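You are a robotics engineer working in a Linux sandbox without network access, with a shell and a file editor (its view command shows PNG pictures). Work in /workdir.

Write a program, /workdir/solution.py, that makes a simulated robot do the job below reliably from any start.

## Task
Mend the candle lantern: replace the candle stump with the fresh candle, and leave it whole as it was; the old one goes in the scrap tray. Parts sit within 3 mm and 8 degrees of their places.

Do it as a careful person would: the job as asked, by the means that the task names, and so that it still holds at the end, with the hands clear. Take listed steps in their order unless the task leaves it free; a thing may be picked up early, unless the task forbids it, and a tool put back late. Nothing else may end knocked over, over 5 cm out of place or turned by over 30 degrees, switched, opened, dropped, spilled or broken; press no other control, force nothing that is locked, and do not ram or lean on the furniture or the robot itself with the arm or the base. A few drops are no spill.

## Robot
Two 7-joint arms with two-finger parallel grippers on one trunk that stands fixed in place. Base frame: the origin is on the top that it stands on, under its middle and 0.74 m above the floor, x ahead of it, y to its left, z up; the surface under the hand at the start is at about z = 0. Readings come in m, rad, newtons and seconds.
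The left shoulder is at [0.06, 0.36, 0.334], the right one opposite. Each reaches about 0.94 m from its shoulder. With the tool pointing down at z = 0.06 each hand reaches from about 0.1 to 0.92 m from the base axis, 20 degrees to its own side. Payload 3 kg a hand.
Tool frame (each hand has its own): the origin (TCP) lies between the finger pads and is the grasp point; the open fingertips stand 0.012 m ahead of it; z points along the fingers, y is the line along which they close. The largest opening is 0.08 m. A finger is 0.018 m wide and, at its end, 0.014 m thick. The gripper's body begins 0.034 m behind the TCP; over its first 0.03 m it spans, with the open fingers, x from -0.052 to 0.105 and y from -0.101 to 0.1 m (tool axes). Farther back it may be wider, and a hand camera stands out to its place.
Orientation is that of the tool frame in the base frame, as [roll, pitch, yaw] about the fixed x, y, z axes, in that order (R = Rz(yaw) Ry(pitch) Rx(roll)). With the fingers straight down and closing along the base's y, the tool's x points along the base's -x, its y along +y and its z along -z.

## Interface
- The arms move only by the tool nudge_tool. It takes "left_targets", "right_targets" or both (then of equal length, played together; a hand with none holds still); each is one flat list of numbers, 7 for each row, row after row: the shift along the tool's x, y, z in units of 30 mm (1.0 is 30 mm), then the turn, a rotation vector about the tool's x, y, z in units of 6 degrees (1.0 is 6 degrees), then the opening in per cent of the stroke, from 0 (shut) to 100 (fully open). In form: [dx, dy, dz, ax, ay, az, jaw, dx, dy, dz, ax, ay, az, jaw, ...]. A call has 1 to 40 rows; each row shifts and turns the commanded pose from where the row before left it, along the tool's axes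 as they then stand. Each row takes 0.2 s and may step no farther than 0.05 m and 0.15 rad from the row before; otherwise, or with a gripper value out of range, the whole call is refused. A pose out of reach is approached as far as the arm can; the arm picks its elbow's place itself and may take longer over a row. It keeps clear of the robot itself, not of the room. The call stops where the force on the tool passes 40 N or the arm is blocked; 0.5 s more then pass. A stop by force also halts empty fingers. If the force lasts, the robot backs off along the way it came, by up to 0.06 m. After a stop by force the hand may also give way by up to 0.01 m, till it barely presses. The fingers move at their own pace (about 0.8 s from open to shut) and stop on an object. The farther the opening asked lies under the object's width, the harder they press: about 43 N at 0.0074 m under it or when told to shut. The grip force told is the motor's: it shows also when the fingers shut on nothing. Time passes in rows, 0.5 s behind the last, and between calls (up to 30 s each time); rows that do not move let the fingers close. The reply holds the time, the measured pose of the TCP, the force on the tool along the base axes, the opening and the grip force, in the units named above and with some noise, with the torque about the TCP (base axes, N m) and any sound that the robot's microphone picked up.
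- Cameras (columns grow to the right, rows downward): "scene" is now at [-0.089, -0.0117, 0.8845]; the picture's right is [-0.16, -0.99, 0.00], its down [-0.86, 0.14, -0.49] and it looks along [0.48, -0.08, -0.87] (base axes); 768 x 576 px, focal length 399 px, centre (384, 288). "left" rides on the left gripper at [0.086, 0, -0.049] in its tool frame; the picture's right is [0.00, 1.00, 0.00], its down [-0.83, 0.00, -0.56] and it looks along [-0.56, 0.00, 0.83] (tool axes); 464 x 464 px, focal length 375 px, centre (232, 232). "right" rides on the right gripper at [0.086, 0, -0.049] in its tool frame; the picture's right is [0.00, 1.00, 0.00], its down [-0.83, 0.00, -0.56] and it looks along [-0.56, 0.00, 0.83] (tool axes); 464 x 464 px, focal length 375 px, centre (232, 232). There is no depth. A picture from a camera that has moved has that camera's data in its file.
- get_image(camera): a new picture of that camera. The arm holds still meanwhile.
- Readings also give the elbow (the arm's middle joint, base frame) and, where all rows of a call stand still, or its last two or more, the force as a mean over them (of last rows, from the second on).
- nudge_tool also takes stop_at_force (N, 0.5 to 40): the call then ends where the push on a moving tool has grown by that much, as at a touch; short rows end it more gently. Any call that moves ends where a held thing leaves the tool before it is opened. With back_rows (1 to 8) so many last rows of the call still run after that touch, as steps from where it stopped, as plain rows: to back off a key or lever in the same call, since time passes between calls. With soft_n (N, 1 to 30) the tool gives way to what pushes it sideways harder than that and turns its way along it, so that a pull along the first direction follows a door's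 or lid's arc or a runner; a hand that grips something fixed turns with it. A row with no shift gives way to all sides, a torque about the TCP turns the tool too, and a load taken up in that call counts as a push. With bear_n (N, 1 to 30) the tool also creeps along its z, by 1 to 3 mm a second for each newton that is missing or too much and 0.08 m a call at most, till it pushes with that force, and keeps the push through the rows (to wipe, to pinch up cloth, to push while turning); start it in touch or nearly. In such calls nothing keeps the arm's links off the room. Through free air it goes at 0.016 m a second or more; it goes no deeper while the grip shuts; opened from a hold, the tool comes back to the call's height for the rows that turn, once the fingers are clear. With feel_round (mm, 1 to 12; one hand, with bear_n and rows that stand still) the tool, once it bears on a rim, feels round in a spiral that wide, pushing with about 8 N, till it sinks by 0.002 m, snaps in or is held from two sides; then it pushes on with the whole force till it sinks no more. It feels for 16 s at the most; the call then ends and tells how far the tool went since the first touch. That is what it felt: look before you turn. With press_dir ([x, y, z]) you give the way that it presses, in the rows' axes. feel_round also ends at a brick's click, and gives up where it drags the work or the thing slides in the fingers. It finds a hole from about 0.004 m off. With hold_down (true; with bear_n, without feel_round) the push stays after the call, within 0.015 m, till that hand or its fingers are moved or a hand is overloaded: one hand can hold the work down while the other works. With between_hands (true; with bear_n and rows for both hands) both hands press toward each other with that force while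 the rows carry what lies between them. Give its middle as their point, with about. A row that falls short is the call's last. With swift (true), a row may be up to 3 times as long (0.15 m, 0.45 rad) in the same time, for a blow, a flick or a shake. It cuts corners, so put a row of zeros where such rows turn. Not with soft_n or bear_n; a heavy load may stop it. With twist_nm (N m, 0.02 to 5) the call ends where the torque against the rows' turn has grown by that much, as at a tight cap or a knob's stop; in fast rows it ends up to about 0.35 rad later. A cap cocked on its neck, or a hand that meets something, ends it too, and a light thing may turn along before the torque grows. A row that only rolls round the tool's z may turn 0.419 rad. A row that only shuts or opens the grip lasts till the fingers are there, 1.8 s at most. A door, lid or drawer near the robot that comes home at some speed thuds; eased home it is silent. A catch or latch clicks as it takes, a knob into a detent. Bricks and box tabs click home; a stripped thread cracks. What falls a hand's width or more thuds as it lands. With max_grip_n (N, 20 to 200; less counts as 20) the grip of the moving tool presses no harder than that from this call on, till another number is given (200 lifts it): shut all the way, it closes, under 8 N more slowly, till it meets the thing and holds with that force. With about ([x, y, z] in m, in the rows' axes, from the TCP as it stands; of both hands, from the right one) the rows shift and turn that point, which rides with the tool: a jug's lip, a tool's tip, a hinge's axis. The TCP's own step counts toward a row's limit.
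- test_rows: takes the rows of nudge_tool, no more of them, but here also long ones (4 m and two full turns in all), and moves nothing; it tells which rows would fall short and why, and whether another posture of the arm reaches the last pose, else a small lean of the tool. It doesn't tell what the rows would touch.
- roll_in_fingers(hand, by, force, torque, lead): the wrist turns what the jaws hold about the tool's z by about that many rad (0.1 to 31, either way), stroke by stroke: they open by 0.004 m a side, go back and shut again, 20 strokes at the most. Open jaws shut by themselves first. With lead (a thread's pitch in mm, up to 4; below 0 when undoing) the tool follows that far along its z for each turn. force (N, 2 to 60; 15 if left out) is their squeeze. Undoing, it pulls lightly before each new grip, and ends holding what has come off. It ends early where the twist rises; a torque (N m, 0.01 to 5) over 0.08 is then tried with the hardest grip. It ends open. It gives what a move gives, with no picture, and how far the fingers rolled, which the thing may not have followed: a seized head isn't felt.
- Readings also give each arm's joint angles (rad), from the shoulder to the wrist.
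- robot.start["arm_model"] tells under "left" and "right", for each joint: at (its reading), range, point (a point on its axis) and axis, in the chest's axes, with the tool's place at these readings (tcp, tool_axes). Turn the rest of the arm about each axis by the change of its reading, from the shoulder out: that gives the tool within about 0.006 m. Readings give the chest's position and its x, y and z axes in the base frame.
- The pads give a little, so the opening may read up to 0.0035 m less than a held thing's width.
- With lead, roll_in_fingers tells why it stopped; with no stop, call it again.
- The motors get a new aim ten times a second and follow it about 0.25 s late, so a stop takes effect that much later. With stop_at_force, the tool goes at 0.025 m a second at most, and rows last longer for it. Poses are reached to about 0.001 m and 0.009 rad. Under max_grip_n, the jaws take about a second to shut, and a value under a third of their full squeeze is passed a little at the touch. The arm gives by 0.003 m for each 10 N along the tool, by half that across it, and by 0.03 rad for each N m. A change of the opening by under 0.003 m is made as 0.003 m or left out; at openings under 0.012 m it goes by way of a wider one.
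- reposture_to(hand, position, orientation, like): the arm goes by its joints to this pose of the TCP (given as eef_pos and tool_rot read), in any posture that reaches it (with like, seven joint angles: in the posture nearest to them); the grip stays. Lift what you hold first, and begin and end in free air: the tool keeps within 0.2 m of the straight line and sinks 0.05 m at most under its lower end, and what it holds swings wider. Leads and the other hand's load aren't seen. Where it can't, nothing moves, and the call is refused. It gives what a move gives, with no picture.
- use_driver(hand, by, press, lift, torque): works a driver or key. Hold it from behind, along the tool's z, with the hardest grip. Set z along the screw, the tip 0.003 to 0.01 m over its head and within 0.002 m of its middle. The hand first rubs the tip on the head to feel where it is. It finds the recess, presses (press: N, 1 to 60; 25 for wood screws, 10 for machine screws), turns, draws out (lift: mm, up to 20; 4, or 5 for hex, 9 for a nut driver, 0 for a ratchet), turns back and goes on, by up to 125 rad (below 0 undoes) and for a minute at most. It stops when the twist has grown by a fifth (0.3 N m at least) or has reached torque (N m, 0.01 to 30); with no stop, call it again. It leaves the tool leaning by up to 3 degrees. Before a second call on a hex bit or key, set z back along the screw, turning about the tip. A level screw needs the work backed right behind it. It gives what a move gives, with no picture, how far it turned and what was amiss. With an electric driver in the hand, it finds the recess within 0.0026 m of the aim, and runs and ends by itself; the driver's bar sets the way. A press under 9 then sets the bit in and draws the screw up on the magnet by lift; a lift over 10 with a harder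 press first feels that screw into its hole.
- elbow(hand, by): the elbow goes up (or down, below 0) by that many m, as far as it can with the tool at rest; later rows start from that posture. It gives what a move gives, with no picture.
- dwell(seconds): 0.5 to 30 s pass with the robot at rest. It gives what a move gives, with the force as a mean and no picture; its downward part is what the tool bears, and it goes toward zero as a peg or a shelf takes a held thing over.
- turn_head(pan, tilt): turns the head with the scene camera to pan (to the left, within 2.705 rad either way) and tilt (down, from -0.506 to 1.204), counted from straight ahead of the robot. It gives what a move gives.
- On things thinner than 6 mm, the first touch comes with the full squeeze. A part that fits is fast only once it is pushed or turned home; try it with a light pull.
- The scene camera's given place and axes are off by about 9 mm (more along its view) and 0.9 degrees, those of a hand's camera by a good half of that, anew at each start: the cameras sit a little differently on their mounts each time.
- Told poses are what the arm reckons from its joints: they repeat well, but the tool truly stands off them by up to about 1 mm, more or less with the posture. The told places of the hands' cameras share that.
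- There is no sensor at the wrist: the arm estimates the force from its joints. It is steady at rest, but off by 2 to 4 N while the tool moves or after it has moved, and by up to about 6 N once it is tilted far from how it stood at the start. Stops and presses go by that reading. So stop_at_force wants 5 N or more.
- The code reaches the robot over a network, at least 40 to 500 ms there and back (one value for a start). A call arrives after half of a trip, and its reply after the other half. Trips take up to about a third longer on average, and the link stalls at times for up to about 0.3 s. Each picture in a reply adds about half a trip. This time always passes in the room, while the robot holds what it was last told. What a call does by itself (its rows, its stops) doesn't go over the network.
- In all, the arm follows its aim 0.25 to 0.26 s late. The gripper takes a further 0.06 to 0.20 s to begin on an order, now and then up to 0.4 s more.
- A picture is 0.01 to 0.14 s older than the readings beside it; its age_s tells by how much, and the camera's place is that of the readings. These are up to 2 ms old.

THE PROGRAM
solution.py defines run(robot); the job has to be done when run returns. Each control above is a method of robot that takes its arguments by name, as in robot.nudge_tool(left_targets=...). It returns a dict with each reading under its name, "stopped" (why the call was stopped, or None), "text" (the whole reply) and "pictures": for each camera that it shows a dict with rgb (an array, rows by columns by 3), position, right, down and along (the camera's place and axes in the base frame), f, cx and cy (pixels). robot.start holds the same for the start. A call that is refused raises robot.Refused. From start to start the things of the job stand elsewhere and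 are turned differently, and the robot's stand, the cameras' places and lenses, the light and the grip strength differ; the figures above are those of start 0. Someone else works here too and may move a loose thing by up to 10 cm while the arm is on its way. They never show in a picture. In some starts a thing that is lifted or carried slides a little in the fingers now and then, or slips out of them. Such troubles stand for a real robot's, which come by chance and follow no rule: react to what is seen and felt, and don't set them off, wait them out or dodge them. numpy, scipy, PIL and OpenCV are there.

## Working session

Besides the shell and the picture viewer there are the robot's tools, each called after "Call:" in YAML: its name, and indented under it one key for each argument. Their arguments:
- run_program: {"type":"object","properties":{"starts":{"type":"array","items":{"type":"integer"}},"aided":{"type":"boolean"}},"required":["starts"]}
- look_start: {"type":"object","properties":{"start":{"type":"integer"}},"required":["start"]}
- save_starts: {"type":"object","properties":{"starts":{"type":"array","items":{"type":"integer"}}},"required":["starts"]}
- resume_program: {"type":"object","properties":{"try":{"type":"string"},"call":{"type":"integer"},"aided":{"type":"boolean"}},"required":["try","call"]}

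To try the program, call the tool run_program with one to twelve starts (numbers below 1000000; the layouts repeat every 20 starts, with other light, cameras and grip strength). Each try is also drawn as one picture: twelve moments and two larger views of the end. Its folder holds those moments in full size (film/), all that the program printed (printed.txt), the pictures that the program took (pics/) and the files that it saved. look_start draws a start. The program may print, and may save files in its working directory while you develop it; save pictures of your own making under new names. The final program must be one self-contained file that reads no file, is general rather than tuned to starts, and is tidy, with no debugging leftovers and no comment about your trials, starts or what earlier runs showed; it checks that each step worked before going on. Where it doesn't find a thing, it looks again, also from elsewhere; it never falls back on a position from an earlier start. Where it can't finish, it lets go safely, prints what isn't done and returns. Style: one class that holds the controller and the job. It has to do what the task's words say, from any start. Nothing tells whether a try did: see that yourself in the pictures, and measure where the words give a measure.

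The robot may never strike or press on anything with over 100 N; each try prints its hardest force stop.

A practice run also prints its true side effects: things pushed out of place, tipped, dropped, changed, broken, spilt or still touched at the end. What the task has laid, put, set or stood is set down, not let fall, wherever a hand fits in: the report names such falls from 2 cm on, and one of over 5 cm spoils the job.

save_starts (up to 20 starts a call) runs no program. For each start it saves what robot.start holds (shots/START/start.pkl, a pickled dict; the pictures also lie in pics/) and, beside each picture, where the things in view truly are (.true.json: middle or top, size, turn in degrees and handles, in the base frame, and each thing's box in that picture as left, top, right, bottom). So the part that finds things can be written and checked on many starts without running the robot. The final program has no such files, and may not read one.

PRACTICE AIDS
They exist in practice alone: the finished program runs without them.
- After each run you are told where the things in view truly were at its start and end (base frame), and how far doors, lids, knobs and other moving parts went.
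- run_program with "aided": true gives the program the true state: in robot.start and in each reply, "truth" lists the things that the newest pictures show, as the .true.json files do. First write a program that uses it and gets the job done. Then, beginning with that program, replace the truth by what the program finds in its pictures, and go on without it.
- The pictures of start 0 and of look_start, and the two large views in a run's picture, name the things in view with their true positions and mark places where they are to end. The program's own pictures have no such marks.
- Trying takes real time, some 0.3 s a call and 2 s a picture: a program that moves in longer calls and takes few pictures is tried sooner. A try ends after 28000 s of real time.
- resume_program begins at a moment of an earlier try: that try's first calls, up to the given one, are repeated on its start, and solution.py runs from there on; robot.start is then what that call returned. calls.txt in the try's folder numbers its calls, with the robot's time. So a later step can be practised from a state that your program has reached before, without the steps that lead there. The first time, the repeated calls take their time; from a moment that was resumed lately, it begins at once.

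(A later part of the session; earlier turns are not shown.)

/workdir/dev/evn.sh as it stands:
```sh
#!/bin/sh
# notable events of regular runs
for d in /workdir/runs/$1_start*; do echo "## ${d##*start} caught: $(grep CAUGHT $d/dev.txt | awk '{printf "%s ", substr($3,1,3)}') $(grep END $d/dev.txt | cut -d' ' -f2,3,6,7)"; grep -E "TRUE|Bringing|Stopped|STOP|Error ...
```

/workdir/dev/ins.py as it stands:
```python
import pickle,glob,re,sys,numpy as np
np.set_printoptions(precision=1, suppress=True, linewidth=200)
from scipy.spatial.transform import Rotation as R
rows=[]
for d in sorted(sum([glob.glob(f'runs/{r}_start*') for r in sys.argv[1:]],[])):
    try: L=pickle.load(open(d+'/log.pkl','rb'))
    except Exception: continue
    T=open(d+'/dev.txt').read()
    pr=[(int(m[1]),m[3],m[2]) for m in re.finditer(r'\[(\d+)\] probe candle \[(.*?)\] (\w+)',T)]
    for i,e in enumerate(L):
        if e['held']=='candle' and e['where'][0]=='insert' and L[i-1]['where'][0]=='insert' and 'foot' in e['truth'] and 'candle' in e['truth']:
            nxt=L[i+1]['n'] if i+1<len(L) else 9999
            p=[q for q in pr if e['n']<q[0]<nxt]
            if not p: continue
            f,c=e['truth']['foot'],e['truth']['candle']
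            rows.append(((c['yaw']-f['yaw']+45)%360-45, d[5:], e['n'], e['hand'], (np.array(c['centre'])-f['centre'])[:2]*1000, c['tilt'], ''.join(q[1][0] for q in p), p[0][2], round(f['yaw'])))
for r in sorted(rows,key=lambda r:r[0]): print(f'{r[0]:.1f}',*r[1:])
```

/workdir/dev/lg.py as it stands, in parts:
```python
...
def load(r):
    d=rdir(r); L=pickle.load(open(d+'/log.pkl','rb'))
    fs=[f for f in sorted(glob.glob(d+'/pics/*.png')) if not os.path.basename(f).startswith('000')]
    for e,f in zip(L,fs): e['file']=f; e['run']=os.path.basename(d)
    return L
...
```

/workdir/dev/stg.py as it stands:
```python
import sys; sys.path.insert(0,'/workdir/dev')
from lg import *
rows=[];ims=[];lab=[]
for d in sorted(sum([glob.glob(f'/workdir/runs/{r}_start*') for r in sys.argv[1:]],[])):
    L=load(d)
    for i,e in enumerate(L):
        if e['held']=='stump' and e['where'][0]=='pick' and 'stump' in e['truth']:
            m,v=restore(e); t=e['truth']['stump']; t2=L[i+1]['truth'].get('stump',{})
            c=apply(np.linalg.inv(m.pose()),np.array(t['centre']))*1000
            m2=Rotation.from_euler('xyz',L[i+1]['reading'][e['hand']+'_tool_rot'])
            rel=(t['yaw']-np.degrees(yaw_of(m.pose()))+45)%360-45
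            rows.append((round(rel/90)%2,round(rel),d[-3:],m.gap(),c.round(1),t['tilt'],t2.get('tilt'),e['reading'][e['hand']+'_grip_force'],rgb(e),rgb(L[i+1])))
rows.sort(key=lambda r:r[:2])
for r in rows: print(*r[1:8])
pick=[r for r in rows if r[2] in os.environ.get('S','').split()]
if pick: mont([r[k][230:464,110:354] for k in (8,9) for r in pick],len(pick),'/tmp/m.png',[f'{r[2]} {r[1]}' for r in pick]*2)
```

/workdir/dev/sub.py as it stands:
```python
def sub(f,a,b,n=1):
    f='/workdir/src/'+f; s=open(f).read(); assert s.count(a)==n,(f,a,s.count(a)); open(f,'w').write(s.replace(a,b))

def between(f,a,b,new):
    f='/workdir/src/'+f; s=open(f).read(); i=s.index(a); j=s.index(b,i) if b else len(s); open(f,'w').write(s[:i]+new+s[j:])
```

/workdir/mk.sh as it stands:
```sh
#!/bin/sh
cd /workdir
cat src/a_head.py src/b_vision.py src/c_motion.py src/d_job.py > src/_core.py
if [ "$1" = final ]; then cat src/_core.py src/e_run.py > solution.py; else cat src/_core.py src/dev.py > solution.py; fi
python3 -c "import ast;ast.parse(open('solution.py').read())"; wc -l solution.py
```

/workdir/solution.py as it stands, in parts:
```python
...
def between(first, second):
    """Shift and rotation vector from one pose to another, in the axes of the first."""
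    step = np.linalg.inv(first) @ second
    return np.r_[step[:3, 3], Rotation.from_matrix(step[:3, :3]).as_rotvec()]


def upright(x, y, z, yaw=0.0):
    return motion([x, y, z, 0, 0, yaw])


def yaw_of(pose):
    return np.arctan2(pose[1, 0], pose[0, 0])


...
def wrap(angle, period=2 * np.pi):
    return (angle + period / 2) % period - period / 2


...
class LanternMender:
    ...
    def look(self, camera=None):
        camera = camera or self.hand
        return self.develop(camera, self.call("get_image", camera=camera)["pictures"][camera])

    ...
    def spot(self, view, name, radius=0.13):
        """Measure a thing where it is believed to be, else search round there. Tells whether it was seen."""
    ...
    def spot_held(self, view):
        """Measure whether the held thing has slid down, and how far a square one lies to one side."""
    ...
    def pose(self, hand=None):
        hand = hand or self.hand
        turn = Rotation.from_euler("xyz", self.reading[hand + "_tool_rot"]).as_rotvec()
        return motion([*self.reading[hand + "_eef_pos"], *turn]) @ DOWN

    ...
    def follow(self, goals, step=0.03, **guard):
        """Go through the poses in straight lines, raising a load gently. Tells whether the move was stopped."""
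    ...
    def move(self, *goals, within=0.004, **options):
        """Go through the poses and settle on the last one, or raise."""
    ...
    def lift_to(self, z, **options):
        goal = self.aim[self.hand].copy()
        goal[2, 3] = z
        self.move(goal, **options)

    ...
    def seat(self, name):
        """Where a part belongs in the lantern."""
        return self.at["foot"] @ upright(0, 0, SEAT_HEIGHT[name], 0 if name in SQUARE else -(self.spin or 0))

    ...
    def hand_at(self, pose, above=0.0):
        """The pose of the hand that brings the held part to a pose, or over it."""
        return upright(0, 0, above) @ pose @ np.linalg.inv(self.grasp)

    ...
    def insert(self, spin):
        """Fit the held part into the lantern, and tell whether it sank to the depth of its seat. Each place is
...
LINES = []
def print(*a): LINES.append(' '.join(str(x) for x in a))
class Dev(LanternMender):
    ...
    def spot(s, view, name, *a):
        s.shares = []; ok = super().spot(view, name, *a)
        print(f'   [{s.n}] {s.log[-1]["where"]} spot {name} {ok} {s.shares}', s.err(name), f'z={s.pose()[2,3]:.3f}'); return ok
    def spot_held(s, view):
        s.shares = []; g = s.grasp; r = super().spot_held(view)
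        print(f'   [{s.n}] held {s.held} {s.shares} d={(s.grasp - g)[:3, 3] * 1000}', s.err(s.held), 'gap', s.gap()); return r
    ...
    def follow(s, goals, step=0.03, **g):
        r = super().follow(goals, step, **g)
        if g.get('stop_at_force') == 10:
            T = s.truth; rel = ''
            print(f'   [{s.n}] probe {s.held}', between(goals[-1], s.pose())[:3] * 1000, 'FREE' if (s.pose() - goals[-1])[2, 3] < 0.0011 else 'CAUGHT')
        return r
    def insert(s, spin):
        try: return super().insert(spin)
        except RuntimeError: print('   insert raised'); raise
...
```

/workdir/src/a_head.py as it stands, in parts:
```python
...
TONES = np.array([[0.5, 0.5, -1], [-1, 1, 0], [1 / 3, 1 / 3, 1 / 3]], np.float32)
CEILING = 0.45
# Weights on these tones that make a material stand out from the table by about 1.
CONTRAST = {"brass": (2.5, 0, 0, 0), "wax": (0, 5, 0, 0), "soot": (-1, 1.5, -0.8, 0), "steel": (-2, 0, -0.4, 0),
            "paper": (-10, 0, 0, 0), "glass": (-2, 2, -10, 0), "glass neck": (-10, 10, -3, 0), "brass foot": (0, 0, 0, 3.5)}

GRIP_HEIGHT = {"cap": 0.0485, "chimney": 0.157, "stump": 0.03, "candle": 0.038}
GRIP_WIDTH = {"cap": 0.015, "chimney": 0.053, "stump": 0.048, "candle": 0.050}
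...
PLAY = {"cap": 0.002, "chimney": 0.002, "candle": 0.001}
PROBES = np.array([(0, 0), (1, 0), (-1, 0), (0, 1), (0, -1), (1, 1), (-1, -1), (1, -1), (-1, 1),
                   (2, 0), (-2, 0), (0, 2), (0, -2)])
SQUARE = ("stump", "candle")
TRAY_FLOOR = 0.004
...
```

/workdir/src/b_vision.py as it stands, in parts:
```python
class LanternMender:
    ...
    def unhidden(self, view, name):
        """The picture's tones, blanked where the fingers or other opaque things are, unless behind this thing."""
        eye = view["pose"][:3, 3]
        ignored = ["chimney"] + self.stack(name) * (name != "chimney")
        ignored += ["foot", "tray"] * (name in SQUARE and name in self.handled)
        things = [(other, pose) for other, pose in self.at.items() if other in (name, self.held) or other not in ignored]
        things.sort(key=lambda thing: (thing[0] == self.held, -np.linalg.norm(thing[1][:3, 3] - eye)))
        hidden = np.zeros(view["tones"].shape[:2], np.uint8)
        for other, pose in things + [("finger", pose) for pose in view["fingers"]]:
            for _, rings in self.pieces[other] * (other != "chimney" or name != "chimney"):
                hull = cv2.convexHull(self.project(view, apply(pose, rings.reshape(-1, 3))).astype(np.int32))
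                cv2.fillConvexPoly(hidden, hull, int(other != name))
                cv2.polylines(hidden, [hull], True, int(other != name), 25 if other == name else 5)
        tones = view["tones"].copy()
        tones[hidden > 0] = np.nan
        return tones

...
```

Call:
run_program:
  starts: [150,151,152,153,154,155,156,157,158,159,160,163]
  aided: true

```text
start 150: the program ran to its end; ended at 369 s after 231 calls; force stops 0; side effects: none; picture: runs/024_start150/film.png
truly, at the start (base frame, m): lantern foot middle [0.176, -0.106, 0.013], turned -114.0 degrees; fresh candle middle [0.316, 0.174, 0.032], turned -78.0 degrees; glass chimney middle [0.176, -0.106, 0.104], turned -114.0 degrees; smoke cap middle [0.176, -0.106, 0.209], turned -114.0 degrees; candle stump middle [0.176, -0.106, 0.045], turned -114.0 degrees; leaflet middle [0.524, -0.14, 0.133], turned -109.0 degrees; scrap tray middle [0.26, -0.41, 0.013], turned -90.0 degrees
truly, at the end (base frame, m): lantern foot middle [0.176, -0.106, 0.013], turned -114.0 degrees; fresh candle middle [0.176, -0.106, 0.048], turned 157.0 degrees; glass chimney middle [0.176, -0.105, 0.104], turned -125.0 degrees; smoke cap middle [0.176, -0.105, 0.209], turned -109.0 degrees; candle stump middle [0.26, -0.374, 0.033], turned -45.0 degrees; scrap tray top [0.26, -0.41, 0.004], turned -90.0 degrees

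start 151: the program ran to its end; ended at 451 s after 238 calls; force stops 0; side effects: none; picture: runs/024_start151/film.png
truly, at the start (base frame, m): lantern foot middle [0.429, 0.055, 0.013], turned -19.0 degrees; fresh candle middle [0.299, 0.194, 0.032], turned 138.0 degrees; glass chimney middle [0.429, 0.055, 0.104], turned -19.0 degrees; smoke cap middle [0.429, 0.055, 0.209], turned -19.0 degrees; candle stump middle [0.429, 0.055, 0.045], turned -19.0 degrees; scrap tray top [0.31, -0.31, 0.004], turned -90.0 degrees; leaflet middle [0.625, -0.063, 0.133], turned -91.0 degrees; scrap tray middle [0.31, -0.31, 0.013], turned -90.0 degrees
truly, at the end (base frame, m): lantern foot middle [0.429, 0.054, 0.013], turned -19.0 degrees; fresh candle middle [0.429, 0.054, 0.048], turned 70.0 degrees; glass chimney middle [0.43, 0.054, 0.104], turned -20.0 degrees; smoke cap middle [0.43, 0.055, 0.209], turned -19.0 degrees; candle stump middle [0.312, -0.31, 0.033], turned -165.0 degrees; scrap tray top [0.31, -0.31, 0.004], turned -90.0 degrees; leaflet middle [0.625, -0.063, 0.133], turned -91.0 degrees

start 152: the program ran to its end; ended at 333 s after 194 calls; force stops 0; side effects: none; picture: runs/024_start152/film.png
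truly, at the start (base frame, m): lantern foot middle [0.353, -0.066, 0.013], turned -98.0 degrees; fresh candle middle [0.38, 0.349, 0.032], turned 177.0 degrees; glass chimney middle [0.353, -0.066, 0.104], turned -98.0 degrees; smoke cap middle [0.353, -0.066, 0.209], turned -98.0 degrees; candle stump middle [0.353, -0.066, 0.045], turned -98.0 degrees; scrap tray top [0.31, -0.31, 0.004], turned -90.0 degrees; leaflet middle [0.643, -0.021, 0.133], turned -95.0 degrees
truly, at the end (base frame, m): lantern foot middle [0.354, -0.066, 0.013], turned -98.0 degrees; fresh candle middle [0.354, -0.066, 0.048], turned 81.0 degrees; glass chimney middle [0.355, -0.065, 0.104], turned -98.0 degrees; smoke cap middle [0.355, -0.066, 0.209], turned -101.0 degrees; candle stump middle [0.31, -0.309, 0.033], turned -165.0 degrees; scrap tray top [0.31, -0.31, 0.004], turned -90.0 degrees; leaflet middle [0.643, -0.021, 0.133], turned -95.0 degrees

start 153: the program ran to its end; ended at 455 s after 250 calls; force stops 0; side effects: none; picture: runs/024_start153/film.png
truly, at the start (base frame, m): lantern foot middle [0.308, -0.04, 0.013], turned -93.0 degrees; fresh candle middle [0.186, 0.185, 0.032], turned -143.0 degrees; glass chimney middle [0.308, -0.04, 0.104], turned -93.0 degrees; smoke cap middle [0.308, -0.04, 0.209], turned -93.0 degrees; candle stump middle [0.308, -0.04, 0.045], turned -93.0 degrees; scrap tray top [0.31, -0.36, 0.004], turned -90.0 degrees; leaflet middle [0.525, 0.082, 0.133], turned -92.0 degrees
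truly, at the end (base frame, m): lantern foot middle [0.308, -0.04, 0.013], turned -93.0 degrees; fresh candle middle [0.308, -0.04, 0.048], turned 176.0 degrees; glass chimney middle [0.31, -0.04, 0.104], turned -94.0 degrees; smoke cap middle [0.31, -0.04, 0.209], turned -95.0 degrees; candle stump middle [0.314, -0.333, 0.033], turned 120.0 degrees; scrap tray top [0.31, -0.36, 0.004], turned -90.0 degrees; leaflet middle [0.525, 0.082, 0.133], turned -92.0 degrees

start 154: the program ran to its end; ended at 336 s after 210 calls; force stops 0; side effects: none; picture: runs/024_start154/film.png
truly, at the start (base frame, m): lantern foot middle [0.164, -0.001, 0.013], turned -84.0 degrees; fresh candle middle [0.364, 0.265, 0.032], turned -97.0 degrees; glass chimney middle [0.164, -0.001, 0.104], turned -84.0 degrees; smoke cap middle [0.164, -0.001, 0.209], turned -84.0 degrees; candle stump middle [0.164, -0.001, 0.045], turned -84.0 degrees; scrap tray top [0.31, -0.31, 0.004], turned -90.0 degrees; leaflet middle [0.572, 0.017, 0.133], turned -108.0 degrees
truly, at the end (base frame, m): lantern foot middle [0.164, -0.001, 0.013], turned -84.0 degrees; fresh candle middle [0.164, -0.001, 0.048], turned -174.0 degrees; glass chimney middle [0.164, -0.002, 0.104], turned -84.0 degrees; smoke cap middle [0.163, -0.002, 0.209], turned -84.0 degrees; candle stump middle [0.311, -0.31, 0.033], turned -75.0 degrees; scrap tray top [0.31, -0.31, 0.004], turned -90.0 degrees

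start 155: the program ran to its end; ended at 438 s after 226 calls; force stops 0; side effects: none; picture: runs/024_start155/film.png
truly, at the start (base frame, m): lantern foot middle [0.309, -0.167, 0.013], turned -25.0 degrees; fresh candle middle [0.109, 0.17, 0.032], turned 75.0 degrees; glass chimney middle [0.309, -0.167, 0.104], turned -25.0 degrees; smoke cap middle [0.309, -0.167, 0.209], turned -25.0 degrees; candle stump middle [0.309, -0.167, 0.045], turned -25.0 degrees; scrap tray top [0.26, -0.41, 0.004], turned -90.0 degrees; leaflet middle [0.564, -0.235, 0.133], turned -83.0 degrees
truly, at the end (base frame, m): lantern foot middle [0.309, -0.167, 0.013], turned -25.0 degrees; fresh candle middle [0.308, -0.167, 0.048], turned 65.0 degrees; glass chimney middle [0.308, -0.167, 0.104], turned -25.0 degrees; smoke cap middle [0.309, -0.167, 0.209], turned -29.0 degrees; candle stump middle [0.262, -0.374, 0.033], turned -45.0 degrees; scrap tray top [0.26, -0.41, 0.004], turned -90.0 degrees; leaflet middle [0.564, -0.235, 0.133], turned -83.0 degrees

start 156: the program ran to its end; ended at 412 s after 244 calls; force stops 0; side effects: none; picture: runs/024_start156/film.png
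truly, at the start (base frame, m): lantern foot middle [0.253, 0.132, 0.013], turned -114.0 degrees; fresh candle middle [0.332, 0.28, 0.032], turned 78.0 degrees; glass chimney middle [0.253, 0.132, 0.104], turned -114.0 degrees; smoke cap middle [0.253, 0.132, 0.209], turned -114.0 degrees; candle stump middle [0.253, 0.132, 0.045], turned -114.0 degrees; scrap tray top [0.31, -0.26, 0.004], turned -90.0 degrees; leaflet middle [0.613, 0.162, 0.133], turned -81.0 degrees
truly, at the end (base frame, m): lantern foot middle [0.253, 0.132, 0.013], turned -114.0 degrees; fresh candle middle [0.253, 0.132, 0.048], turned 156.0 degrees; glass chimney middle [0.253, 0.132, 0.104], turned -113.0 degrees; smoke cap middle [0.254, 0.131, 0.209], turned -114.0 degrees; candle stump middle [0.31, -0.261, 0.033], turned -164.0 degrees

start 157: the program ran to its end; ended at 427 s after 308 calls; force stops 0; side effects: none; picture: runs/024_start157/film.png
truly, at the start (base frame, m): lantern foot middle [0.326, 0.063, 0.013], turned -32.0 degrees; fresh candle middle [0.45, 0.389, 0.032], turned -110.0 degrees; glass chimney middle [0.326, 0.063, 0.104], turned -32.0 degrees; smoke cap middle [0.326, 0.063, 0.209], turned -32.0 degrees; candle stump middle [0.326, 0.063, 0.045], turned -32.0 degrees; scrap tray top [0.31, -0.26, 0.004], turned -90.0 degrees; leaflet middle [0.575, -0.07, 0.133], turned -103.0 degrees
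truly, at the end (base frame, m): lantern foot middle [0.325, 0.064, 0.013], turned -32.0 degrees; fresh candle middle [0.326, 0.064, 0.048], turned 148.0 degrees; glass chimney middle [0.325, 0.065, 0.104], turned -31.0 degrees; smoke cap middle [0.326, 0.065, 0.209], turned -34.0 degrees; candle stump middle [0.312, -0.26, 0.033], turned -75.0 degrees; scrap tray top [0.31, -0.26, 0.004], turned -90.0 degrees

start 158: the program ran to its end; ended at 394 s after 241 calls; force stops 0; side effects: none; picture: runs/024_start158/film.png
truly, at the start (base frame, m): lantern foot middle [0.223, 0.27, 0.013], turned -109.0 degrees; fresh candle middle [0.273, 0.013, 0.032], turned 144.0 degrees; glass chimney middle [0.223, 0.27, 0.104], turned -109.0 degrees; smoke cap middle [0.223, 0.27, 0.209], turned -109.0 degrees; candle stump middle [0.223, 0.27, 0.045], turned -109.0 degrees; scrap tray top [0.31, -0.21, 0.004], turned -90.0 degrees; leaflet middle [0.602, 0.075, 0.133], turned -71.0 degrees
truly, at the end (base frame, m): lantern foot middle [0.223, 0.272, 0.013], turned -109.0 degrees; fresh candle middle [0.224, 0.272, 0.048], turned 160.0 degrees; glass chimney middle [0.223, 0.272, 0.104], turned -110.0 degrees; smoke cap middle [0.224, 0.273, 0.209], turned -65.0 degrees; candle stump middle [0.312, -0.175, 0.033], turned 135.0 degrees; scrap tray top [0.31, -0.21, 0.004], turned -90.0 degrees

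start 159: the program ran to its end; ended at 424 s after 235 calls; force stops 0; side effects: none; picture: runs/024_start159/film.png
truly, at the start (base frame, m): lantern foot middle [0.309, 0.109, 0.013], turned -42.0 degrees; fresh candle middle [0.336, 0.259, 0.032], turned -58.0 degrees; glass chimney middle [0.309, 0.109, 0.104], turned -42.0 degrees; smoke cap middle [0.309, 0.109, 0.209], turned -42.0 degrees; candle stump middle [0.309, 0.109, 0.045], turned -42.0 degrees; scrap tray top [0.26, -0.26, 0.004], turned -90.0 degrees; leaflet middle [0.58, 0.061, 0.133], turned -95.0 degrees
truly, at the end (base frame, m): lantern foot middle [0.309, 0.109, 0.013], turned -42.0 degrees; fresh candle middle [0.309, 0.109, 0.048], turned -42.0 degrees; glass chimney middle [0.31, 0.11, 0.104], turned -42.0 degrees; smoke cap middle [0.31, 0.11, 0.209], turned -42.0 degrees; candle stump middle [0.261, -0.259, 0.033], turned -165.0 degrees; scrap tray top [0.26, -0.26, 0.004], turned -90.0 degrees; leaflet middle [0.58, 0.061, 0.133], turned -95.0 degrees

start 160: the program ran to its end; ended at 318 s after 212 calls; force stops 0; side effects: none; picture: runs/024_start160/film.png
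truly, at the start (base frame, m): lantern foot middle [0.251, 0.001, 0.013], turned -43.0 degrees; fresh candle middle [0.362, 0.239, 0.032], turned 156.0 degrees; glass chimney middle [0.251, 0.001, 0.104], turned -43.0 degrees; smoke cap middle [0.251, 0.001, 0.209], turned -43.0 degrees; candle stump middle [0.251, 0.001, 0.045], turned -43.0 degrees; scrap tray top [0.31, -0.36, 0.004], turned -90.0 degrees; leaflet middle [0.604, 0.012, 0.133], turned -72.0 degrees
truly, at the end (base frame, m): lantern foot middle [0.251, 0.001, 0.013], turned -43.0 degrees; fresh candle middle [0.25, 0.001, 0.048], turned 48.0 degrees; glass chimney middle [0.252, 0.001, 0.104], turned -43.0 degrees; smoke cap middle [0.252, 0.001, 0.209], turned -42.0 degrees; candle stump middle [0.31, -0.334, 0.033], turned -60.0 degrees; scrap tray top [0.31, -0.36, 0.004], turned -90.0 degrees

start 163: the program ran to its end; ended at 478 s after 256 calls; force stops 0; side effects: none; picture: runs/024_start163/film.png
truly, at the start (base frame, m): lantern foot middle [0.211, 0.102, 0.013], turned -108.0 degrees; fresh candle middle [0.34, 0.306, 0.032], turned -11.0 degrees; glass chimney middle [0.211, 0.102, 0.104], turned -108.0 degrees; smoke cap middle [0.211, 0.102, 0.209], turned -108.0 degrees; candle stump middle [0.211, 0.102, 0.045], turned -108.0 degrees; scrap tray top [0.26, -0.26, 0.004], turned -90.0 degrees; leaflet middle [0.57, 0.099, 0.133], turned -93.0 degrees
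truly, at the end (base frame, m): lantern foot middle [0.211, 0.103, 0.013], turned -108.0 degrees; fresh candle middle [0.211, 0.102, 0.048], turned -18.0 degrees; glass chimney middle [0.21, 0.103, 0.104], turned -107.0 degrees; smoke cap middle [0.211, 0.103, 0.209], turned -105.0 degrees; candle stump middle [0.261, -0.262, 0.033], turned 105.0 degrees; scrap tray top [0.26, -0.26, 0.004], turned -90.0 degrees
```

```bash
cd /workdir && timeout 100 dev/evn.sh 024 150 10; timeout 200 python3 dev/stg.py 024; timeout 100 python3 dev/ins.py 024
```

```text
## 150 caught:  calls 231 t 368.6
 [42] SLIDE cap [ -2.1 -0.1 -22.8] -> [ -1. -0.7 -30. ] yaw 5 tilt 0 0 
 [157] t=272.6 STOP stopped in row 7 (left hand): the held thing left the tool; z 0.1917 gap 0.0
 [157] SLIDE chimney [ 0.7 -0.9 -68.8] -> [ -4.4 60.3 -103.6] yaw -12 tilt 0 0 
## 151 caught: can can  calls 238 t 450.8
 [90] SLIDE stump [-1.8 -2.9 -1.5] -> [ 0.8 -3.2 -1.7] yaw 0 tilt 3 3 
## 152 caught:  calls 194 t 332.6
 [85] MOVE stump [353. -66. 45.] -> [356. -67. 46.] yaw 0 tilt 0 3 
## 153 caught: can can can chi  calls 250 t 454.4
## 154 caught: can  calls 210 t 335.5
 [88] MOVE stump [164. -1. 45.] -> [164. 1. 46.] yaw 0 tilt 0 2 
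## 155 caught:  calls 226 t 437.7
 [40] SLIDE cap [ -1.3 -0.5 -23.2] -> [ -0.4 -0. -23.6] yaw -4 tilt 0 0 
## 156 caught:  calls 244 t 411.9
## 157 caught: can can can can can can can can can can can can can  calls 308 t 427.1
 [12] ['calibrate', 'find'] spot foot False [0.15, 0.28, 0.28, 0.07, 0.1] err [27.8 8. -0.5] yaw 32.0 tilt 0.0/0 z=0.358
The candle doesn't sink into its seat; taking a new grip.
 [289] SLIDE cap [ 0.5 0.5 -22.3] -> [ -0. 0. -22.7] yaw -3 tilt 0 0 
## 158 caught:  calls 241 t 393.6
 [92] t=177.4 STOP stopped in row 3 (right hand): the held thing left the tool; z 0.066 gap 0.0186
 [109] MOVE stump [223. 271. 45.] -> [224. 274. 46.] yaw 0 tilt 0 2 
 [113] SLIDE stump [-0.4 -2.8 -0.7] -> [ 1. -1.1 -4.5] yaw 0 tilt 2 1 
## 159 caught:  calls 235 t 424.4
## 160 caught: can  calls 212 t 317.5
 [112] MOVE candle [362. 239. 32.] -> [363. 241. 32.] yaw 0 tilt 0 0 
## 163 caught:  calls 256 t 477.6
 [85] MOVE stump [211. 102. 45.] -> [211. 104. 46.] yaw 0 tilt 0 3 
 [152] MOVE candle [340. 306. 32.] -> [324. 328. 32.] yaw 1 tilt 0 0 
candle to the foot: the candle has moved by 0.053 m.
-1 159 0.0528 [ 0.6 -3.2 -0. ] 4 4 19.6
0 151 0.0526 [-1.8 -2.9 -1.5] 3 3 30.4
0 156 0.0473 [ 0.2  0.3 -1.2] 0 0 31.6
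1 152 0.0521 [0.2 3.4 0.1] 3 4 26.7
180 156 0.0475 [ 1.2 -0.3 -2.1] 0 0 31.9
90 150 0.0519 [-0.  -3.2 -0.3] 2 3 25.9
90 154 0.0519 [-0.8 -2.4 -0.9] 2 2 41.0
90 155 0.0519 [-0.9 -3.8 -0.5] 4 4 32.5
90 157 0.052 [-0.1 -4.3  0.1] 5 5 21.7
90 158 0.0518 [-0.4 -2.8 -0.7] 2 1 31.9
90 160 0.0483 [ 0.8 -1.3 -1.4] 0 0 22.4
90 163 0.0521 [-2.7 -3.4 -0.9] 3 2 26.9
270 153 0.048 [-1.1  1.7 -2.3] 0 0 27.1
270 163 0.0484 [-0.7  0.5 -1.6] 0 2 26.7
1.0 024_start159 151 right [-1. -1.] 0 F 0.1 0.  0.3 -42
89.0 024_start151 142 right [0. 0.] 0 CCF 0.1 0.1 1.9 -19
90.0 024_start155 144 right [ 0. -1.] 0 F -0.  -0.1  0.  -25
90.0 024_start163 178 right [ 0. -1.] 0 F  0.9  0.1 -0.  -108
91.0 024_start160 120 left [1. 1.] 0 CF -0.1 -0.5  2.  -43
179.0 024_start152 116 left [1. 1.] 0 F 0.7 0.2 0.7 -98
180.0 024_start157 116 left [1. 1.] 0 CCCCCCCCCCCCC -0.4 -0.5  2.1 -32
180.0 024_start157 226 left [1. 0.] 0 F -0.2 -0.2  0.1 -32
269.0 024_start153 142 right [0. 0.] 0 CCCF  0.  -0.4  1.8 -93
269.0 024_start158 147 right [2. 0.] 0 FF -0.3  0.1  0.5 -109
270.0 024_start150 127 left [1. 0.] 0 F -0.1  0.3  0.7 -114
270.0 024_start154 121 left [1. 1.] 0 CF -0.4  0.   2.  -84
270.0 024_start156 167 right [0. 1.] 0 F -0.2  0.   0.6 -114
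```

```bash
cd /workdir && sed -i 's/"stump": 0.03, "candle": 0.038}/"stump": 0.032, "candle": 0.038}/' src/a_head.py && cat mkx.sh src/x1.py src/x2.py; awk '/== candle/{f=1} f' runs/024_start157/dev.txt | cut -c1-170 | sed -n 5,32p
```

```text
#!/bin/sh
cd /workdir; ./mk.sh >/dev/null; (cat solution.py; echo "$3"; sed "s/RUN/$1/; s/CALL/$2/" src/x2.py) > /tmp/s.py; mv /tmp/s.py solution.py
np.set_printoptions(precision=3, suppress=True, linewidth=200)
def run(robot):
    m = LanternMender(robot)
    def rep(hand, x, y, z, yaw, b1=None):
        pose = upright(x, y, z, yaw); _, b, t = m.polar(hand, x, y, yaw)
        like = [float(-SIDE[hand] * b), .2, 0, 2.2, 0, .8, float(t)] if b1 is None else [float(-SIDE[hand] * b1), 0, float(-SIDE[hand] * (b - b1)), 0.9, 0, 2.3, float(t)]
        t0 = m.reading['time']
        try: m.call('reposture_to', hand=hand, position=[x, y, z], orientation=Rotation.from_matrix((pose @ DOWN)[:3, :3]).as_euler('xyz').tolist(), like=like)
        except RuntimeError as e: print(e)
        m.aim[hand] = m.pose(hand); print('rep', hand, np.array(like), m.reading[hand + '_joint angles'], m.reading['time'] - t0)
    def test(hand, goals):
        at = m.pose(hand); rows = []
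        for g in goals:
            r = between(at @ DOWN, g @ DOWN); rows += [*r[:3] / .03, *r[3:] / np.radians(6), 100]; at = g
        r = robot.test_rows(**{hand + '_targets': [float(v) for v in rows]})
        t = r['text']; return 'ok' if 'every' in t else t.split('meet')[-1][:36]
    m.swing('left', 0.21, 0.75, 0.74, 1.2); print(m.reading['left_joint angles'], m.pose('left')[:3, 3])
    m.swing('right', 0.33, -0.05, 0.35, -1.0); rep('right', 0.33, 0.05, 0.35, 1.0)
    for xy in ((0.109, 0.17), (0.194, 0.221), (0.223, 0.27)):
        rep('left', 0.21, 0.75, 0.74, 1.2, np.arctan2(xy[1] - .36, xy[0] - .06))
        for yaw in (0.5, 1.3, 2.1, 2.88):
            print(xy, yaw, [test('right', [upright(0.3, 0.05, z, yaw), upright(*xy, z, yaw)]) for z in (0.13, 0.23, 0.30, 0.36)])
    m.look('scene')
    m.swing('right', 0.21, 0.75, 0.74, 1.2)
    m.swing('left', 0.35, 0.0, 0.35, -1); rep('left', 0.35, -0.1, 0.35, -1)
    for xy in ((0.26, -0.375), (0.176, -0.206)):
        rep('right', 0.21, -0.75, 0.74, -1.2, np.arctan2(xy[1] + .36, xy[0] - .06))
        for yaw in (-0.5, -1.3, -2.1, -2.88):
            print(xy, yaw, [test('left', [upright(0.33, -0.2, z, yaw), upright(*xy, z, yaw)]) for z in (0.03, 0.13, 0.23, 0.32, 0.36)])
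import pickle
def run(robot):
    d = Dev(robot)
    e = [e for e in pickle.load(open('/workdir/runs/RUN/log.pkl','rb')) if e['n'] == CALL][0]
    d.at, d.on, d.held, d.grasp, d.mount, d.hand = e['at'], e['on'], e['held'], e['grasp'], e['mount'], e['hand']
    d.jaw = 0.0; d.handled = {'cap','chimney','stump','candle'}
    name = d.held
    np.set_printoptions(precision=1)
    def tr():
        T = {k: t for t in d.reading.get('truth') or [] for k, n in NM.items() if t['name'] == n and 'centre' in t}
        return {k: (T[k]['centre'], T[k]['yaw'], T[k]['tilt']) for k in ('foot', name) if k in T}
    def ft():
        R = d.pose()[:3, :3].T
        return np.r_[R @ d.reading[d.hand + '_ft_force'], R @ d.reading[d.hand + '_ft_torque']]
    try:
        base = upright(*d.pose()[:2, 3], 0.0539, yaw_of(d.pose())) @ upright(0.0005, -0.0013, 0)
        d.move(upright(0, 0, 0.016) @ base, within=0.0005); d.look()
        d.move(upright(0, 0, 0.008) @ base, within=0.0004)
        for x, y, z in PATH:
            goal = base @ upright(x / 1000, y / 1000, z / 1000)
            d.aim[d.hand] = d.last_goal if hasattr(d, 'last_goal') else d.aim[d.hand]
            d.follow([goal], step=0.001); d.last_goal = goal
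            d.look()
            print(d.n, (x, y, z), between(base, d.pose()) * 1000, ft(), tr())
    except BaseException: print(traceback.format_exc())
    open('dev.txt', 'w').write('\n'.join(LINES) + '\n')
    pickle.dump(d.log, open('log.pkl', 'wb'))
   [111] held candle [0.82, 0.83, 0.82, 0.82, 0.27] d=[0.  0.2 0. ] err [ 0.6 -0.1  0.1] yaw -0.3 tilt 0.1/0 gap 0.0499
   [111] picked  candle left gap 0.0499 [  0.2   0.2 -38. ] q [ 0.2  0.2 -0.3  2.7  0.2  0.2 -0.5]
   [113] held candle [0.73, 0.73, 0.73, 0.39, 0.38] d=[ 0.  -0.4  0. ] err [-0.5 -0.3 -0. ] yaw -0.1 tilt 0.2/0 gap 0.0499
   [113] ['insert', 'insert'] spot foot True [0.76] err [ 0.2 -0.1 -0.5] yaw 0.2 tilt 0.0/0 z=0.098
   [116] held candle [0.64, 0.64, 0.63, 0.29, 0.27] d=[ 0.  -0.2  0. ] err [-0.6 -0.9  0.4] yaw 0.4 tilt 0.2/0 gap 0.0499
   [116] ['insert', 'insert'] spot foot True [0.87] err [-0.1  0.3 -0.5] yaw 0.1 tilt 0.0/0 z=0.072
   [122] probe candle [-0.4 -0.5  2.1] CAUGHT
   [128] probe candle [ 0.4 -0.2  1.7] CAUGHT
   [134] probe candle [0.3 0.  2.2] CAUGHT
   [141] probe candle [0.  0.2 2.4] CAUGHT
   [148] probe candle [-0.1 -0.1  2.2] CAUGHT
   [154] probe candle [ 0.3 -0.1  2.3] CAUGHT
   [160] probe candle [-0.6  0.1  2.2] CAUGHT
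   [166] probe candle [0.1 0.3 1.9] CAUGHT
   [173] probe candle [ 0.6 -0.3  1.7] CAUGHT
   [179] probe candle [0.1 0.1 2.2] CAUGHT
   [186] probe candle [0.2 0.2 2.1] CAUGHT
   [192] probe candle [0.2 0.1 2. ] CAUGHT
   [199] probe candle [-0.2  0.1  1.9] CAUGHT
The candle doesn't sink into its seat; taking a new grip.
   [203] held candle [0.8, 0.8, 0.8, 0.8, 0.4] d=[0.  0.5 0. ] err [ 0.5 -0.5 -0.6] yaw 0.3 tilt 0.3/0 gap 0.0499
   [205] touch 0.2 candle err [  0.5  -0.5 -36.8] yaw 0.2 tilt 0.1/0 at [391.7 233.1  38. ] xy off [ 0.6 -0.4]
   [210] ['look_round', 'find'] spot candle True [0.87] err [ 0.2  0.9 -0. ] yaw -0.7 tilt 0.0/0 z=0.321
   [213] ['pick', 'pick'] spot candle True [0.93] err [0.3 0.1 0. ] yaw 0.3 tilt 0.0/0 z=0.113
   [216] ['pick', 'pick'] spot candle True [0.84] err [ 0.6  0.1 -0. ] yaw 0.5 tilt 0.0/0 z=0.038
   [221] held candle [0.82, 0.82, 0.83, 0.83, 0.18] d=[0.  0.5 0. ] err [-0.   0.4 -0.4] yaw 0.6 tilt 0.2/0 gap 0.0499
   [221] picked  candle left gap 0.0499 [ -0.1   0.5 -37.8] q [ 0.3  0.1  0.   2.9  0.   0.2 -1. ]
   [223] held candle [0.72, 0.72, 0.73, 0.37, 0.37] d=[ 0.  -0.7  0. ] err [-0.6 -0.4  0.4] yaw -0.0 tilt 0.3/0 gap 0.0499
```

```bash
cd /workdir && cat > src/x2.py <<'E'
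import pickle
def run(robot):
    d = Dev(robot)
    LL = pickle.load(open('/workdir/runs/RUN/log.pkl','rb'))
    e = [e for e in LL if e['n'] == CALL][0]
    d.at, d.on, d.held, d.grasp, d.mount, d.hand = e['at'], e['on'], e['held'], e['grasp'], e['mount'], e['hand']
    d.jaw = 0.0; d.handled = {'cap','chimney','stump','candle'}
    d.spin = 0
    np.set_printoptions(precision=2)
    try:
        view = d.look(); d.spot_held(view); d.spot(view, 'foot', 0.01)
        spin = upright(0, 0, 0, np.round(wrap(yaw_of(d.at['candle']) - yaw_of(d.at['foot'])) / (np.pi / 2)) * np.pi / 2)
        def stance(above, x=0, y=0, yaw=0): return d.hand_at(d.seat('candle') @ spin, above) @ upright(x / 1000, y / 1000, 0, np.radians(yaw))
        for x, y, yaw in PATH:
            d.move(stance(0.007, x, y, yaw), step=0.004, within=0.0004, stop_at_force=14)
            a = between(stance(0), d.pose())
            d.follow([stance(0.0028, x, y, yaw)], step=0.001, stop_at_force=10.01)
            b = between(stance(0), d.pose())
            print('P', (x, y, yaw), a[:2] * 1000, b[:3] * 1000, np.degrees(b[3:]), 'FREE' if b[2] < 0.0039 else '')
            d.lift_to(stance(0.007)[2, 3], within=0.002)
        print(d.reading['truth'])
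    except BaseException: print(traceback.format_exc())
    open('dev.txt', 'w').write('\n'.join(LINES) + '\n')
E
./mkx.sh 024_start157 116 "PATH=[(x,y,0) for x in (-2.1,-1.4,-.7,0,.7,1.4,2.1) for y in (-2.1,-1.4,-.7,0,.7,1.4,2.1)]"; tail -3 solution.py
```

```text
        print(d.reading['truth'])
    except BaseException: print(traceback.format_exc())
    open('dev.txt', 'w').write('\n'.join(LINES) + '\n')
```

Call:
resume_program:
  try: "runs/024_start157"
  call: 116
  aided: true

```text
start 157: the program ran to its end; ended at 516 s after 317 calls; force stops 0; side effects: lantern candle is still touched; picture: runs/025_start157/film.png
truly, at the start (base frame, m): lantern foot middle [0.326, 0.063, 0.013], turned -32.0 degrees; fresh candle middle [0.45, 0.389, 0.032], turned -110.0 degrees; glass chimney middle [0.326, 0.063, 0.104], turned -32.0 degrees; smoke cap middle [0.326, 0.063, 0.209], turned -32.0 degrees; candle stump middle [0.326, 0.063, 0.045], turned -32.0 degrees; scrap tray top [0.31, -0.26, 0.004], turned -90.0 degrees; leaflet middle [0.575, -0.07, 0.133], turned -103.0 degrees
truly, at the end (base frame, m): lantern foot middle [0.325, 0.064, 0.013], turned -32.0 degrees; fresh candle middle [0.326, 0.061, 0.055], turned 148.0 degrees; glass chimney middle [0.132, -0.108, 0.088], turned -32.0 degrees; candle stump middle [0.312, -0.26, 0.033], turned -75.0 degrees; scrap tray top [0.31, -0.26, 0.004], turned -90.0 degrees; leaflet middle [0.575, -0.07, 0.133], turned -103.0 degrees; scrap tray middle [0.31, -0.26, 0.013], turned -90.0 degrees
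```

```bash
cd /workdir && grep "^P" runs/025_start157/dev.txt | awk '{$1=""; print}' | sed 's/  */ /g' | awk 'NR%1==0' | cut -c1-100 | grep -E "FREE|^ \((0|-0.7|0.7)," ; grep -c FREE runs/025_start157/dev.txt; grep TRUE runs/025_start157/dev.txt | cut -c1-150
```

```text
 (-0.7, -2.1, 0) [-1.12 -2.71] [-0.48 -1.85 4.8 ] [-0.24 0.06 -0.12]
 (-0.7, -1.4, 0) [-0.43 -1.93] [-0.63 -1.23 5. ] [ 0.17 -0.34 -0. ]
 (-0.7, -0.7, 0) [-0.68 -1.15] [-0.14 -0.69 4.6 ] [ 0.17 0.34 -0.12]
 (-0.7, 0, 0) [ 0.32 -0.29] [-0.62 -0.29 4.5 ] [ 0.17 0.23 -0.01]
 (-0.7, 0.7, 0) [-0.44 1.12] [-0.97 1.03 5. ] [ 0.06 -0.06 -0. ]
 (-0.7, 1.4, 0) [-0.32 1.31] [-0.69 0.96 4.8 ] [ 0.29 -0.06 -0. ]
 (-0.7, 2.1, 0) [-0.5 2.73] [-0.31 1.67 5. ] [ 0.17 -0.06 -0.12]
 (0, -2.1, 0) [ 0.18 -1.2 ] [ 0.17 -1.56 5. ] [-0.13 -0.29 -0.12]
 (0, -1.4, 0) [-0.28 -1.6 ] [ 0.83 -0.92 4.8 ] [-0.24 0.12 -0.35]
 (0, -0.7, 0) [ 0.11 -0.53] [0.11 0.05 4.4 ] [-0.07 0.23 -0.23]
 (0, 0, 0) [0.19 0.1 ] [ 0.04 -0.23 4.5 ] [ 0.06 -0. -0. ]
 (0, 0.7, 0) [-0.49 0.62] [-0.13 1.19 4.8 ] [ 0.17 -0.06 -0. ]
 (0, 1.4, 0) [0.3 2.4] [-0.12 1.55 4.9 ] [ 0.17 -0. -0. ]
 (0, 2.1, 0) [0.81 2.13] [-0.41 1.84 5. ] [ 0.06 -0. -0. ]
 (0.7, -2.1, 0) [ 0.51 -1.94] [ 0.61 -1.52 4.6 ] [-0.47 -0.06 -0.12]
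 (0.7, -1.4, 0) [ 1.01 -1.98] [ 1.47 -0.64 3.6 ] [ 0.06 0.06 -0. ] FREE
 (0.7, -0.7, 0) [ 0.97 -0.59] [ 0.79 -0.48 2.9 ] [-0.13 -0.4 -0.12] FREE
 (0.7, 0, 0) [0.67 0.28] [1.01 0.49 4.3 ] [ 0.06 0.23 -0.01]
 (0.7, 0.7, 0) [1.05 0.99] [0.68 0.64 4.7 ] [ 0.06 0.06 -0. ]
 (0.7, 1.4, 0) [0.72 1.72] [0.74 1.5 4.9 ] [ 0.17 0.06 -0. ]
 (0.7, 2.1, 0) [0.61 1.89] [0.87 2.05 5. ] [-0.06 0.06 -0. ]
 (1.4, -0.7, 0) [ 0.99 -0.81] [ 1.52 -0.14 2.6 ] [ 0.06 -0. -0.12] FREE
 (1.4, 0, 0) [ 1.21 -0.21] [1.14 0.09 2.3 ] [ 0.06 -0.17 -0.23] FREE
4
```

```bash
cd /workdir && python3 - <<'E'
import sys; sys.path.insert(0,'/workdir/dev')
from sub import *
between('a_head.py','PROBES =','SQUARE =','''PROBES = np.array([(np.cos(2.4 * k), np.sin(2.4 * k)) * np.sqrt([0.18 * k]) for k in range(26)])  # a spiral
''')
between('a_head.py','CONTRAST =','GRIP_HEIGHT =','''CONTRAST = {"brass": (2.5, 0, 0, 0), "brass foot": (0, 0, 0, 3.5), "wax": (0, 5, 0, 0), "soot": (-1, 1.5, -0.8, 0),
            "steel": (-2, 0, -0.4, 0), "paper": (-10, 0, 0, 0), "glass": (-2, 2, -10, 0),
            "glass neck": (-10, 10, -3, 0)}

''')
sub('a_head.py','''CEILING = 0.45
''','''CEILING = 0.45  # a fourth tone is the yellowness, cut off this far above its median
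''')
E
./mk.sh final; awk 'length>120{print FILENAME": "FNR": "length}' solution.py; python3 -m pyflakes solution.py 2>&1 | head; python3 - <<'E'
import re
s=open('/workdir/solution.py').read()
for n in re.findall(r'def (\w+)',s)+re.findall(r'^([A-Z_]+) =',s,re.M):
    if len(re.findall(r'\b'+n+r'\b',s))<2: print('unused',n)
exec(s); print(PROBES[:6].round(2), PROBES.shape)
E
sed -n 28,62p solution.py
```

```text
1027 solution.py
solution.py: 221: 121
python3.13: No module named pyflakes
unused __init__
[[ 0.    0.  ]
 [-0.31  0.29]
 [ 0.05 -0.6 ]
 [ 0.45  0.58]
 [-0.84 -0.15]
 [ 0.8  -0.51]] (26, 2)
              ("soot", 3, [(24.8, 17), (24, 33), (21, 48)])],
    "tray": [("steel", 9, [(99.5, 64.5, 0, 0), (100, 65, 0, 25)])],
    "leaflet": [("paper", 1, [(210, 96, 0, 0), (210, 2, 57, 265)])],
    "finger": [("", 1, [(11, 17, 0, -13), (11, 17, 0, 25)])],
    "mast": [("", ROUND, [(35, 0), (20, 60), (20, 500)]), ("", 1, [(15, 30, -40, 0), (15, 30, -40, 60)])],
    "arm base": [("", ROUND, [(80, 0), (80, 500)])],
}
# Rows: yellowness, greenness and brightness, from the logarithms of red, green and blue.
TONES = np.array([[0.5, 0.5, -1], [-1, 1, 0], [1 / 3, 1 / 3, 1 / 3]], np.float32)
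CEILING = 0.45  # a fourth tone is the yellowness, cut off this far above its median
# Weights on these tones that make a material stand out from the table by about 1.
CONTRAST = {"brass": (2.5, 0, 0, 0), "brass foot": (0, 0, 0, 3.5), "wax": (0, 5, 0, 0), "soot": (-1, 1.5, -0.8, 0),
            "steel": (-2, 0, -0.4, 0), "paper": (-10, 0, 0, 0), "glass": (-2, 2, -10, 0),
            "glass neck": (-10, 10, -3, 0)}

GRIP_HEIGHT = {"cap": 0.0485, "chimney": 0.157, "stump": 0.032, "candle": 0.038}
GRIP_WIDTH = {"cap": 0.015, "chimney": 0.053, "stump": 0.048, "candle": 0.050}
SEAT_HEIGHT = {"cap": 0.183, "chimney": 0.016, "stump": 0.016, "candle": 0.016}
SEAT_DEPTH = {"cap": 0.008, "chimney": 0.0086, "candle": 0.005}
CLEARANCE = {"cap": 0.024, "chimney": 0.034, "stump": 0.036, "candle": 0.036}  # over all that it could slide down
PLAY = {"cap": 0.002, "chimney": 0.002, "candle": 0.001}
PROBES = np.array([(np.cos(2.4 * k), np.sin(2.4 * k)) * np.sqrt([0.18 * k]) for k in range(26)])  # a spiral
SQUARE = ("stump", "candle")
TRAY_FLOOR = 0.004
# Heights against the distance from the foot's axis, and against the distance outside the tray's edge.
FOOT_PROFILE = ((0.049, 0.05, 0.0534, 0.0535, 0.057, 0.062, 0.0621), (0.019, 0.0246, 0.0246, 0.016, 0.016, 0.011, 0))
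TRAY_PROFILE = ((-0.005, -0.004, 0, 0.0001), (TRAY_FLOOR, 0.025, 0.025, 0))

REACH = (0.30, 0.78)  # from the shoulder's axis, with the fingers down
TWIST = (-2.7, 1.2)  # of the last joint
CRUISE = 0.32
HIGHEST = 0.49  # for moves across the table
# The hand as boxes that go on upward: x from, x to, half width, underside.
HAND_BOXES = ((-0.011, 0.011, 0.056, -0.013), (-0.04, 0.04, 0.101, 0.034), (-0.105, 0.052, 0.05, 0.034))
SHOULDER = {"left": np.array([0.06, 0.36]), "right": np.array([0.06, -0.36])}
```

```bash
cd /workdir && python3 - <<'E'
import sys; sys.path.insert(0,'/workdir/dev')
from sub import *
sub('b_vision.py','''        things = [(other, pose) for other, pose in self.at.items() if other in (name, self.held) or other not in ignored]
''','''        things = [(other, self.at[other]) for other in self.at if other in (name, self.held) or other not in ignored]
''')
E
./mk.sh final; awk 'length>120{print FILENAME": "FNR": "length}' solution.py; tail -22 solution.py; grep -n "open(\|pickle\|truth" solution.py
```

```text
1027 solution.py
                    steps[:1] = self.transfer(*steps[0])
        except Exception as trouble:
            print(f"Stopped: {trouble}.")
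        self.withdraw()
        if steps:
            print("Not done: " + ", ".join(f"the {name} to the {goal}" for name, goal in steps) + ".")
        else:
            print("The lantern is whole again with the fresh candle; the stump is in the scrap tray.")

    def withdraw(self):
        """Set down whatever is still held, and take the hand clear."""
        try:
            self.back_off()
            if self.held:
                self.place("table")
            self.lift_to(max(self.pose()[2, 3], CRUISE + 0.08))
        except RuntimeError as trouble:
            print(f"While withdrawing: {trouble}")


def run(robot):
    LanternMender(robot).mend()
```

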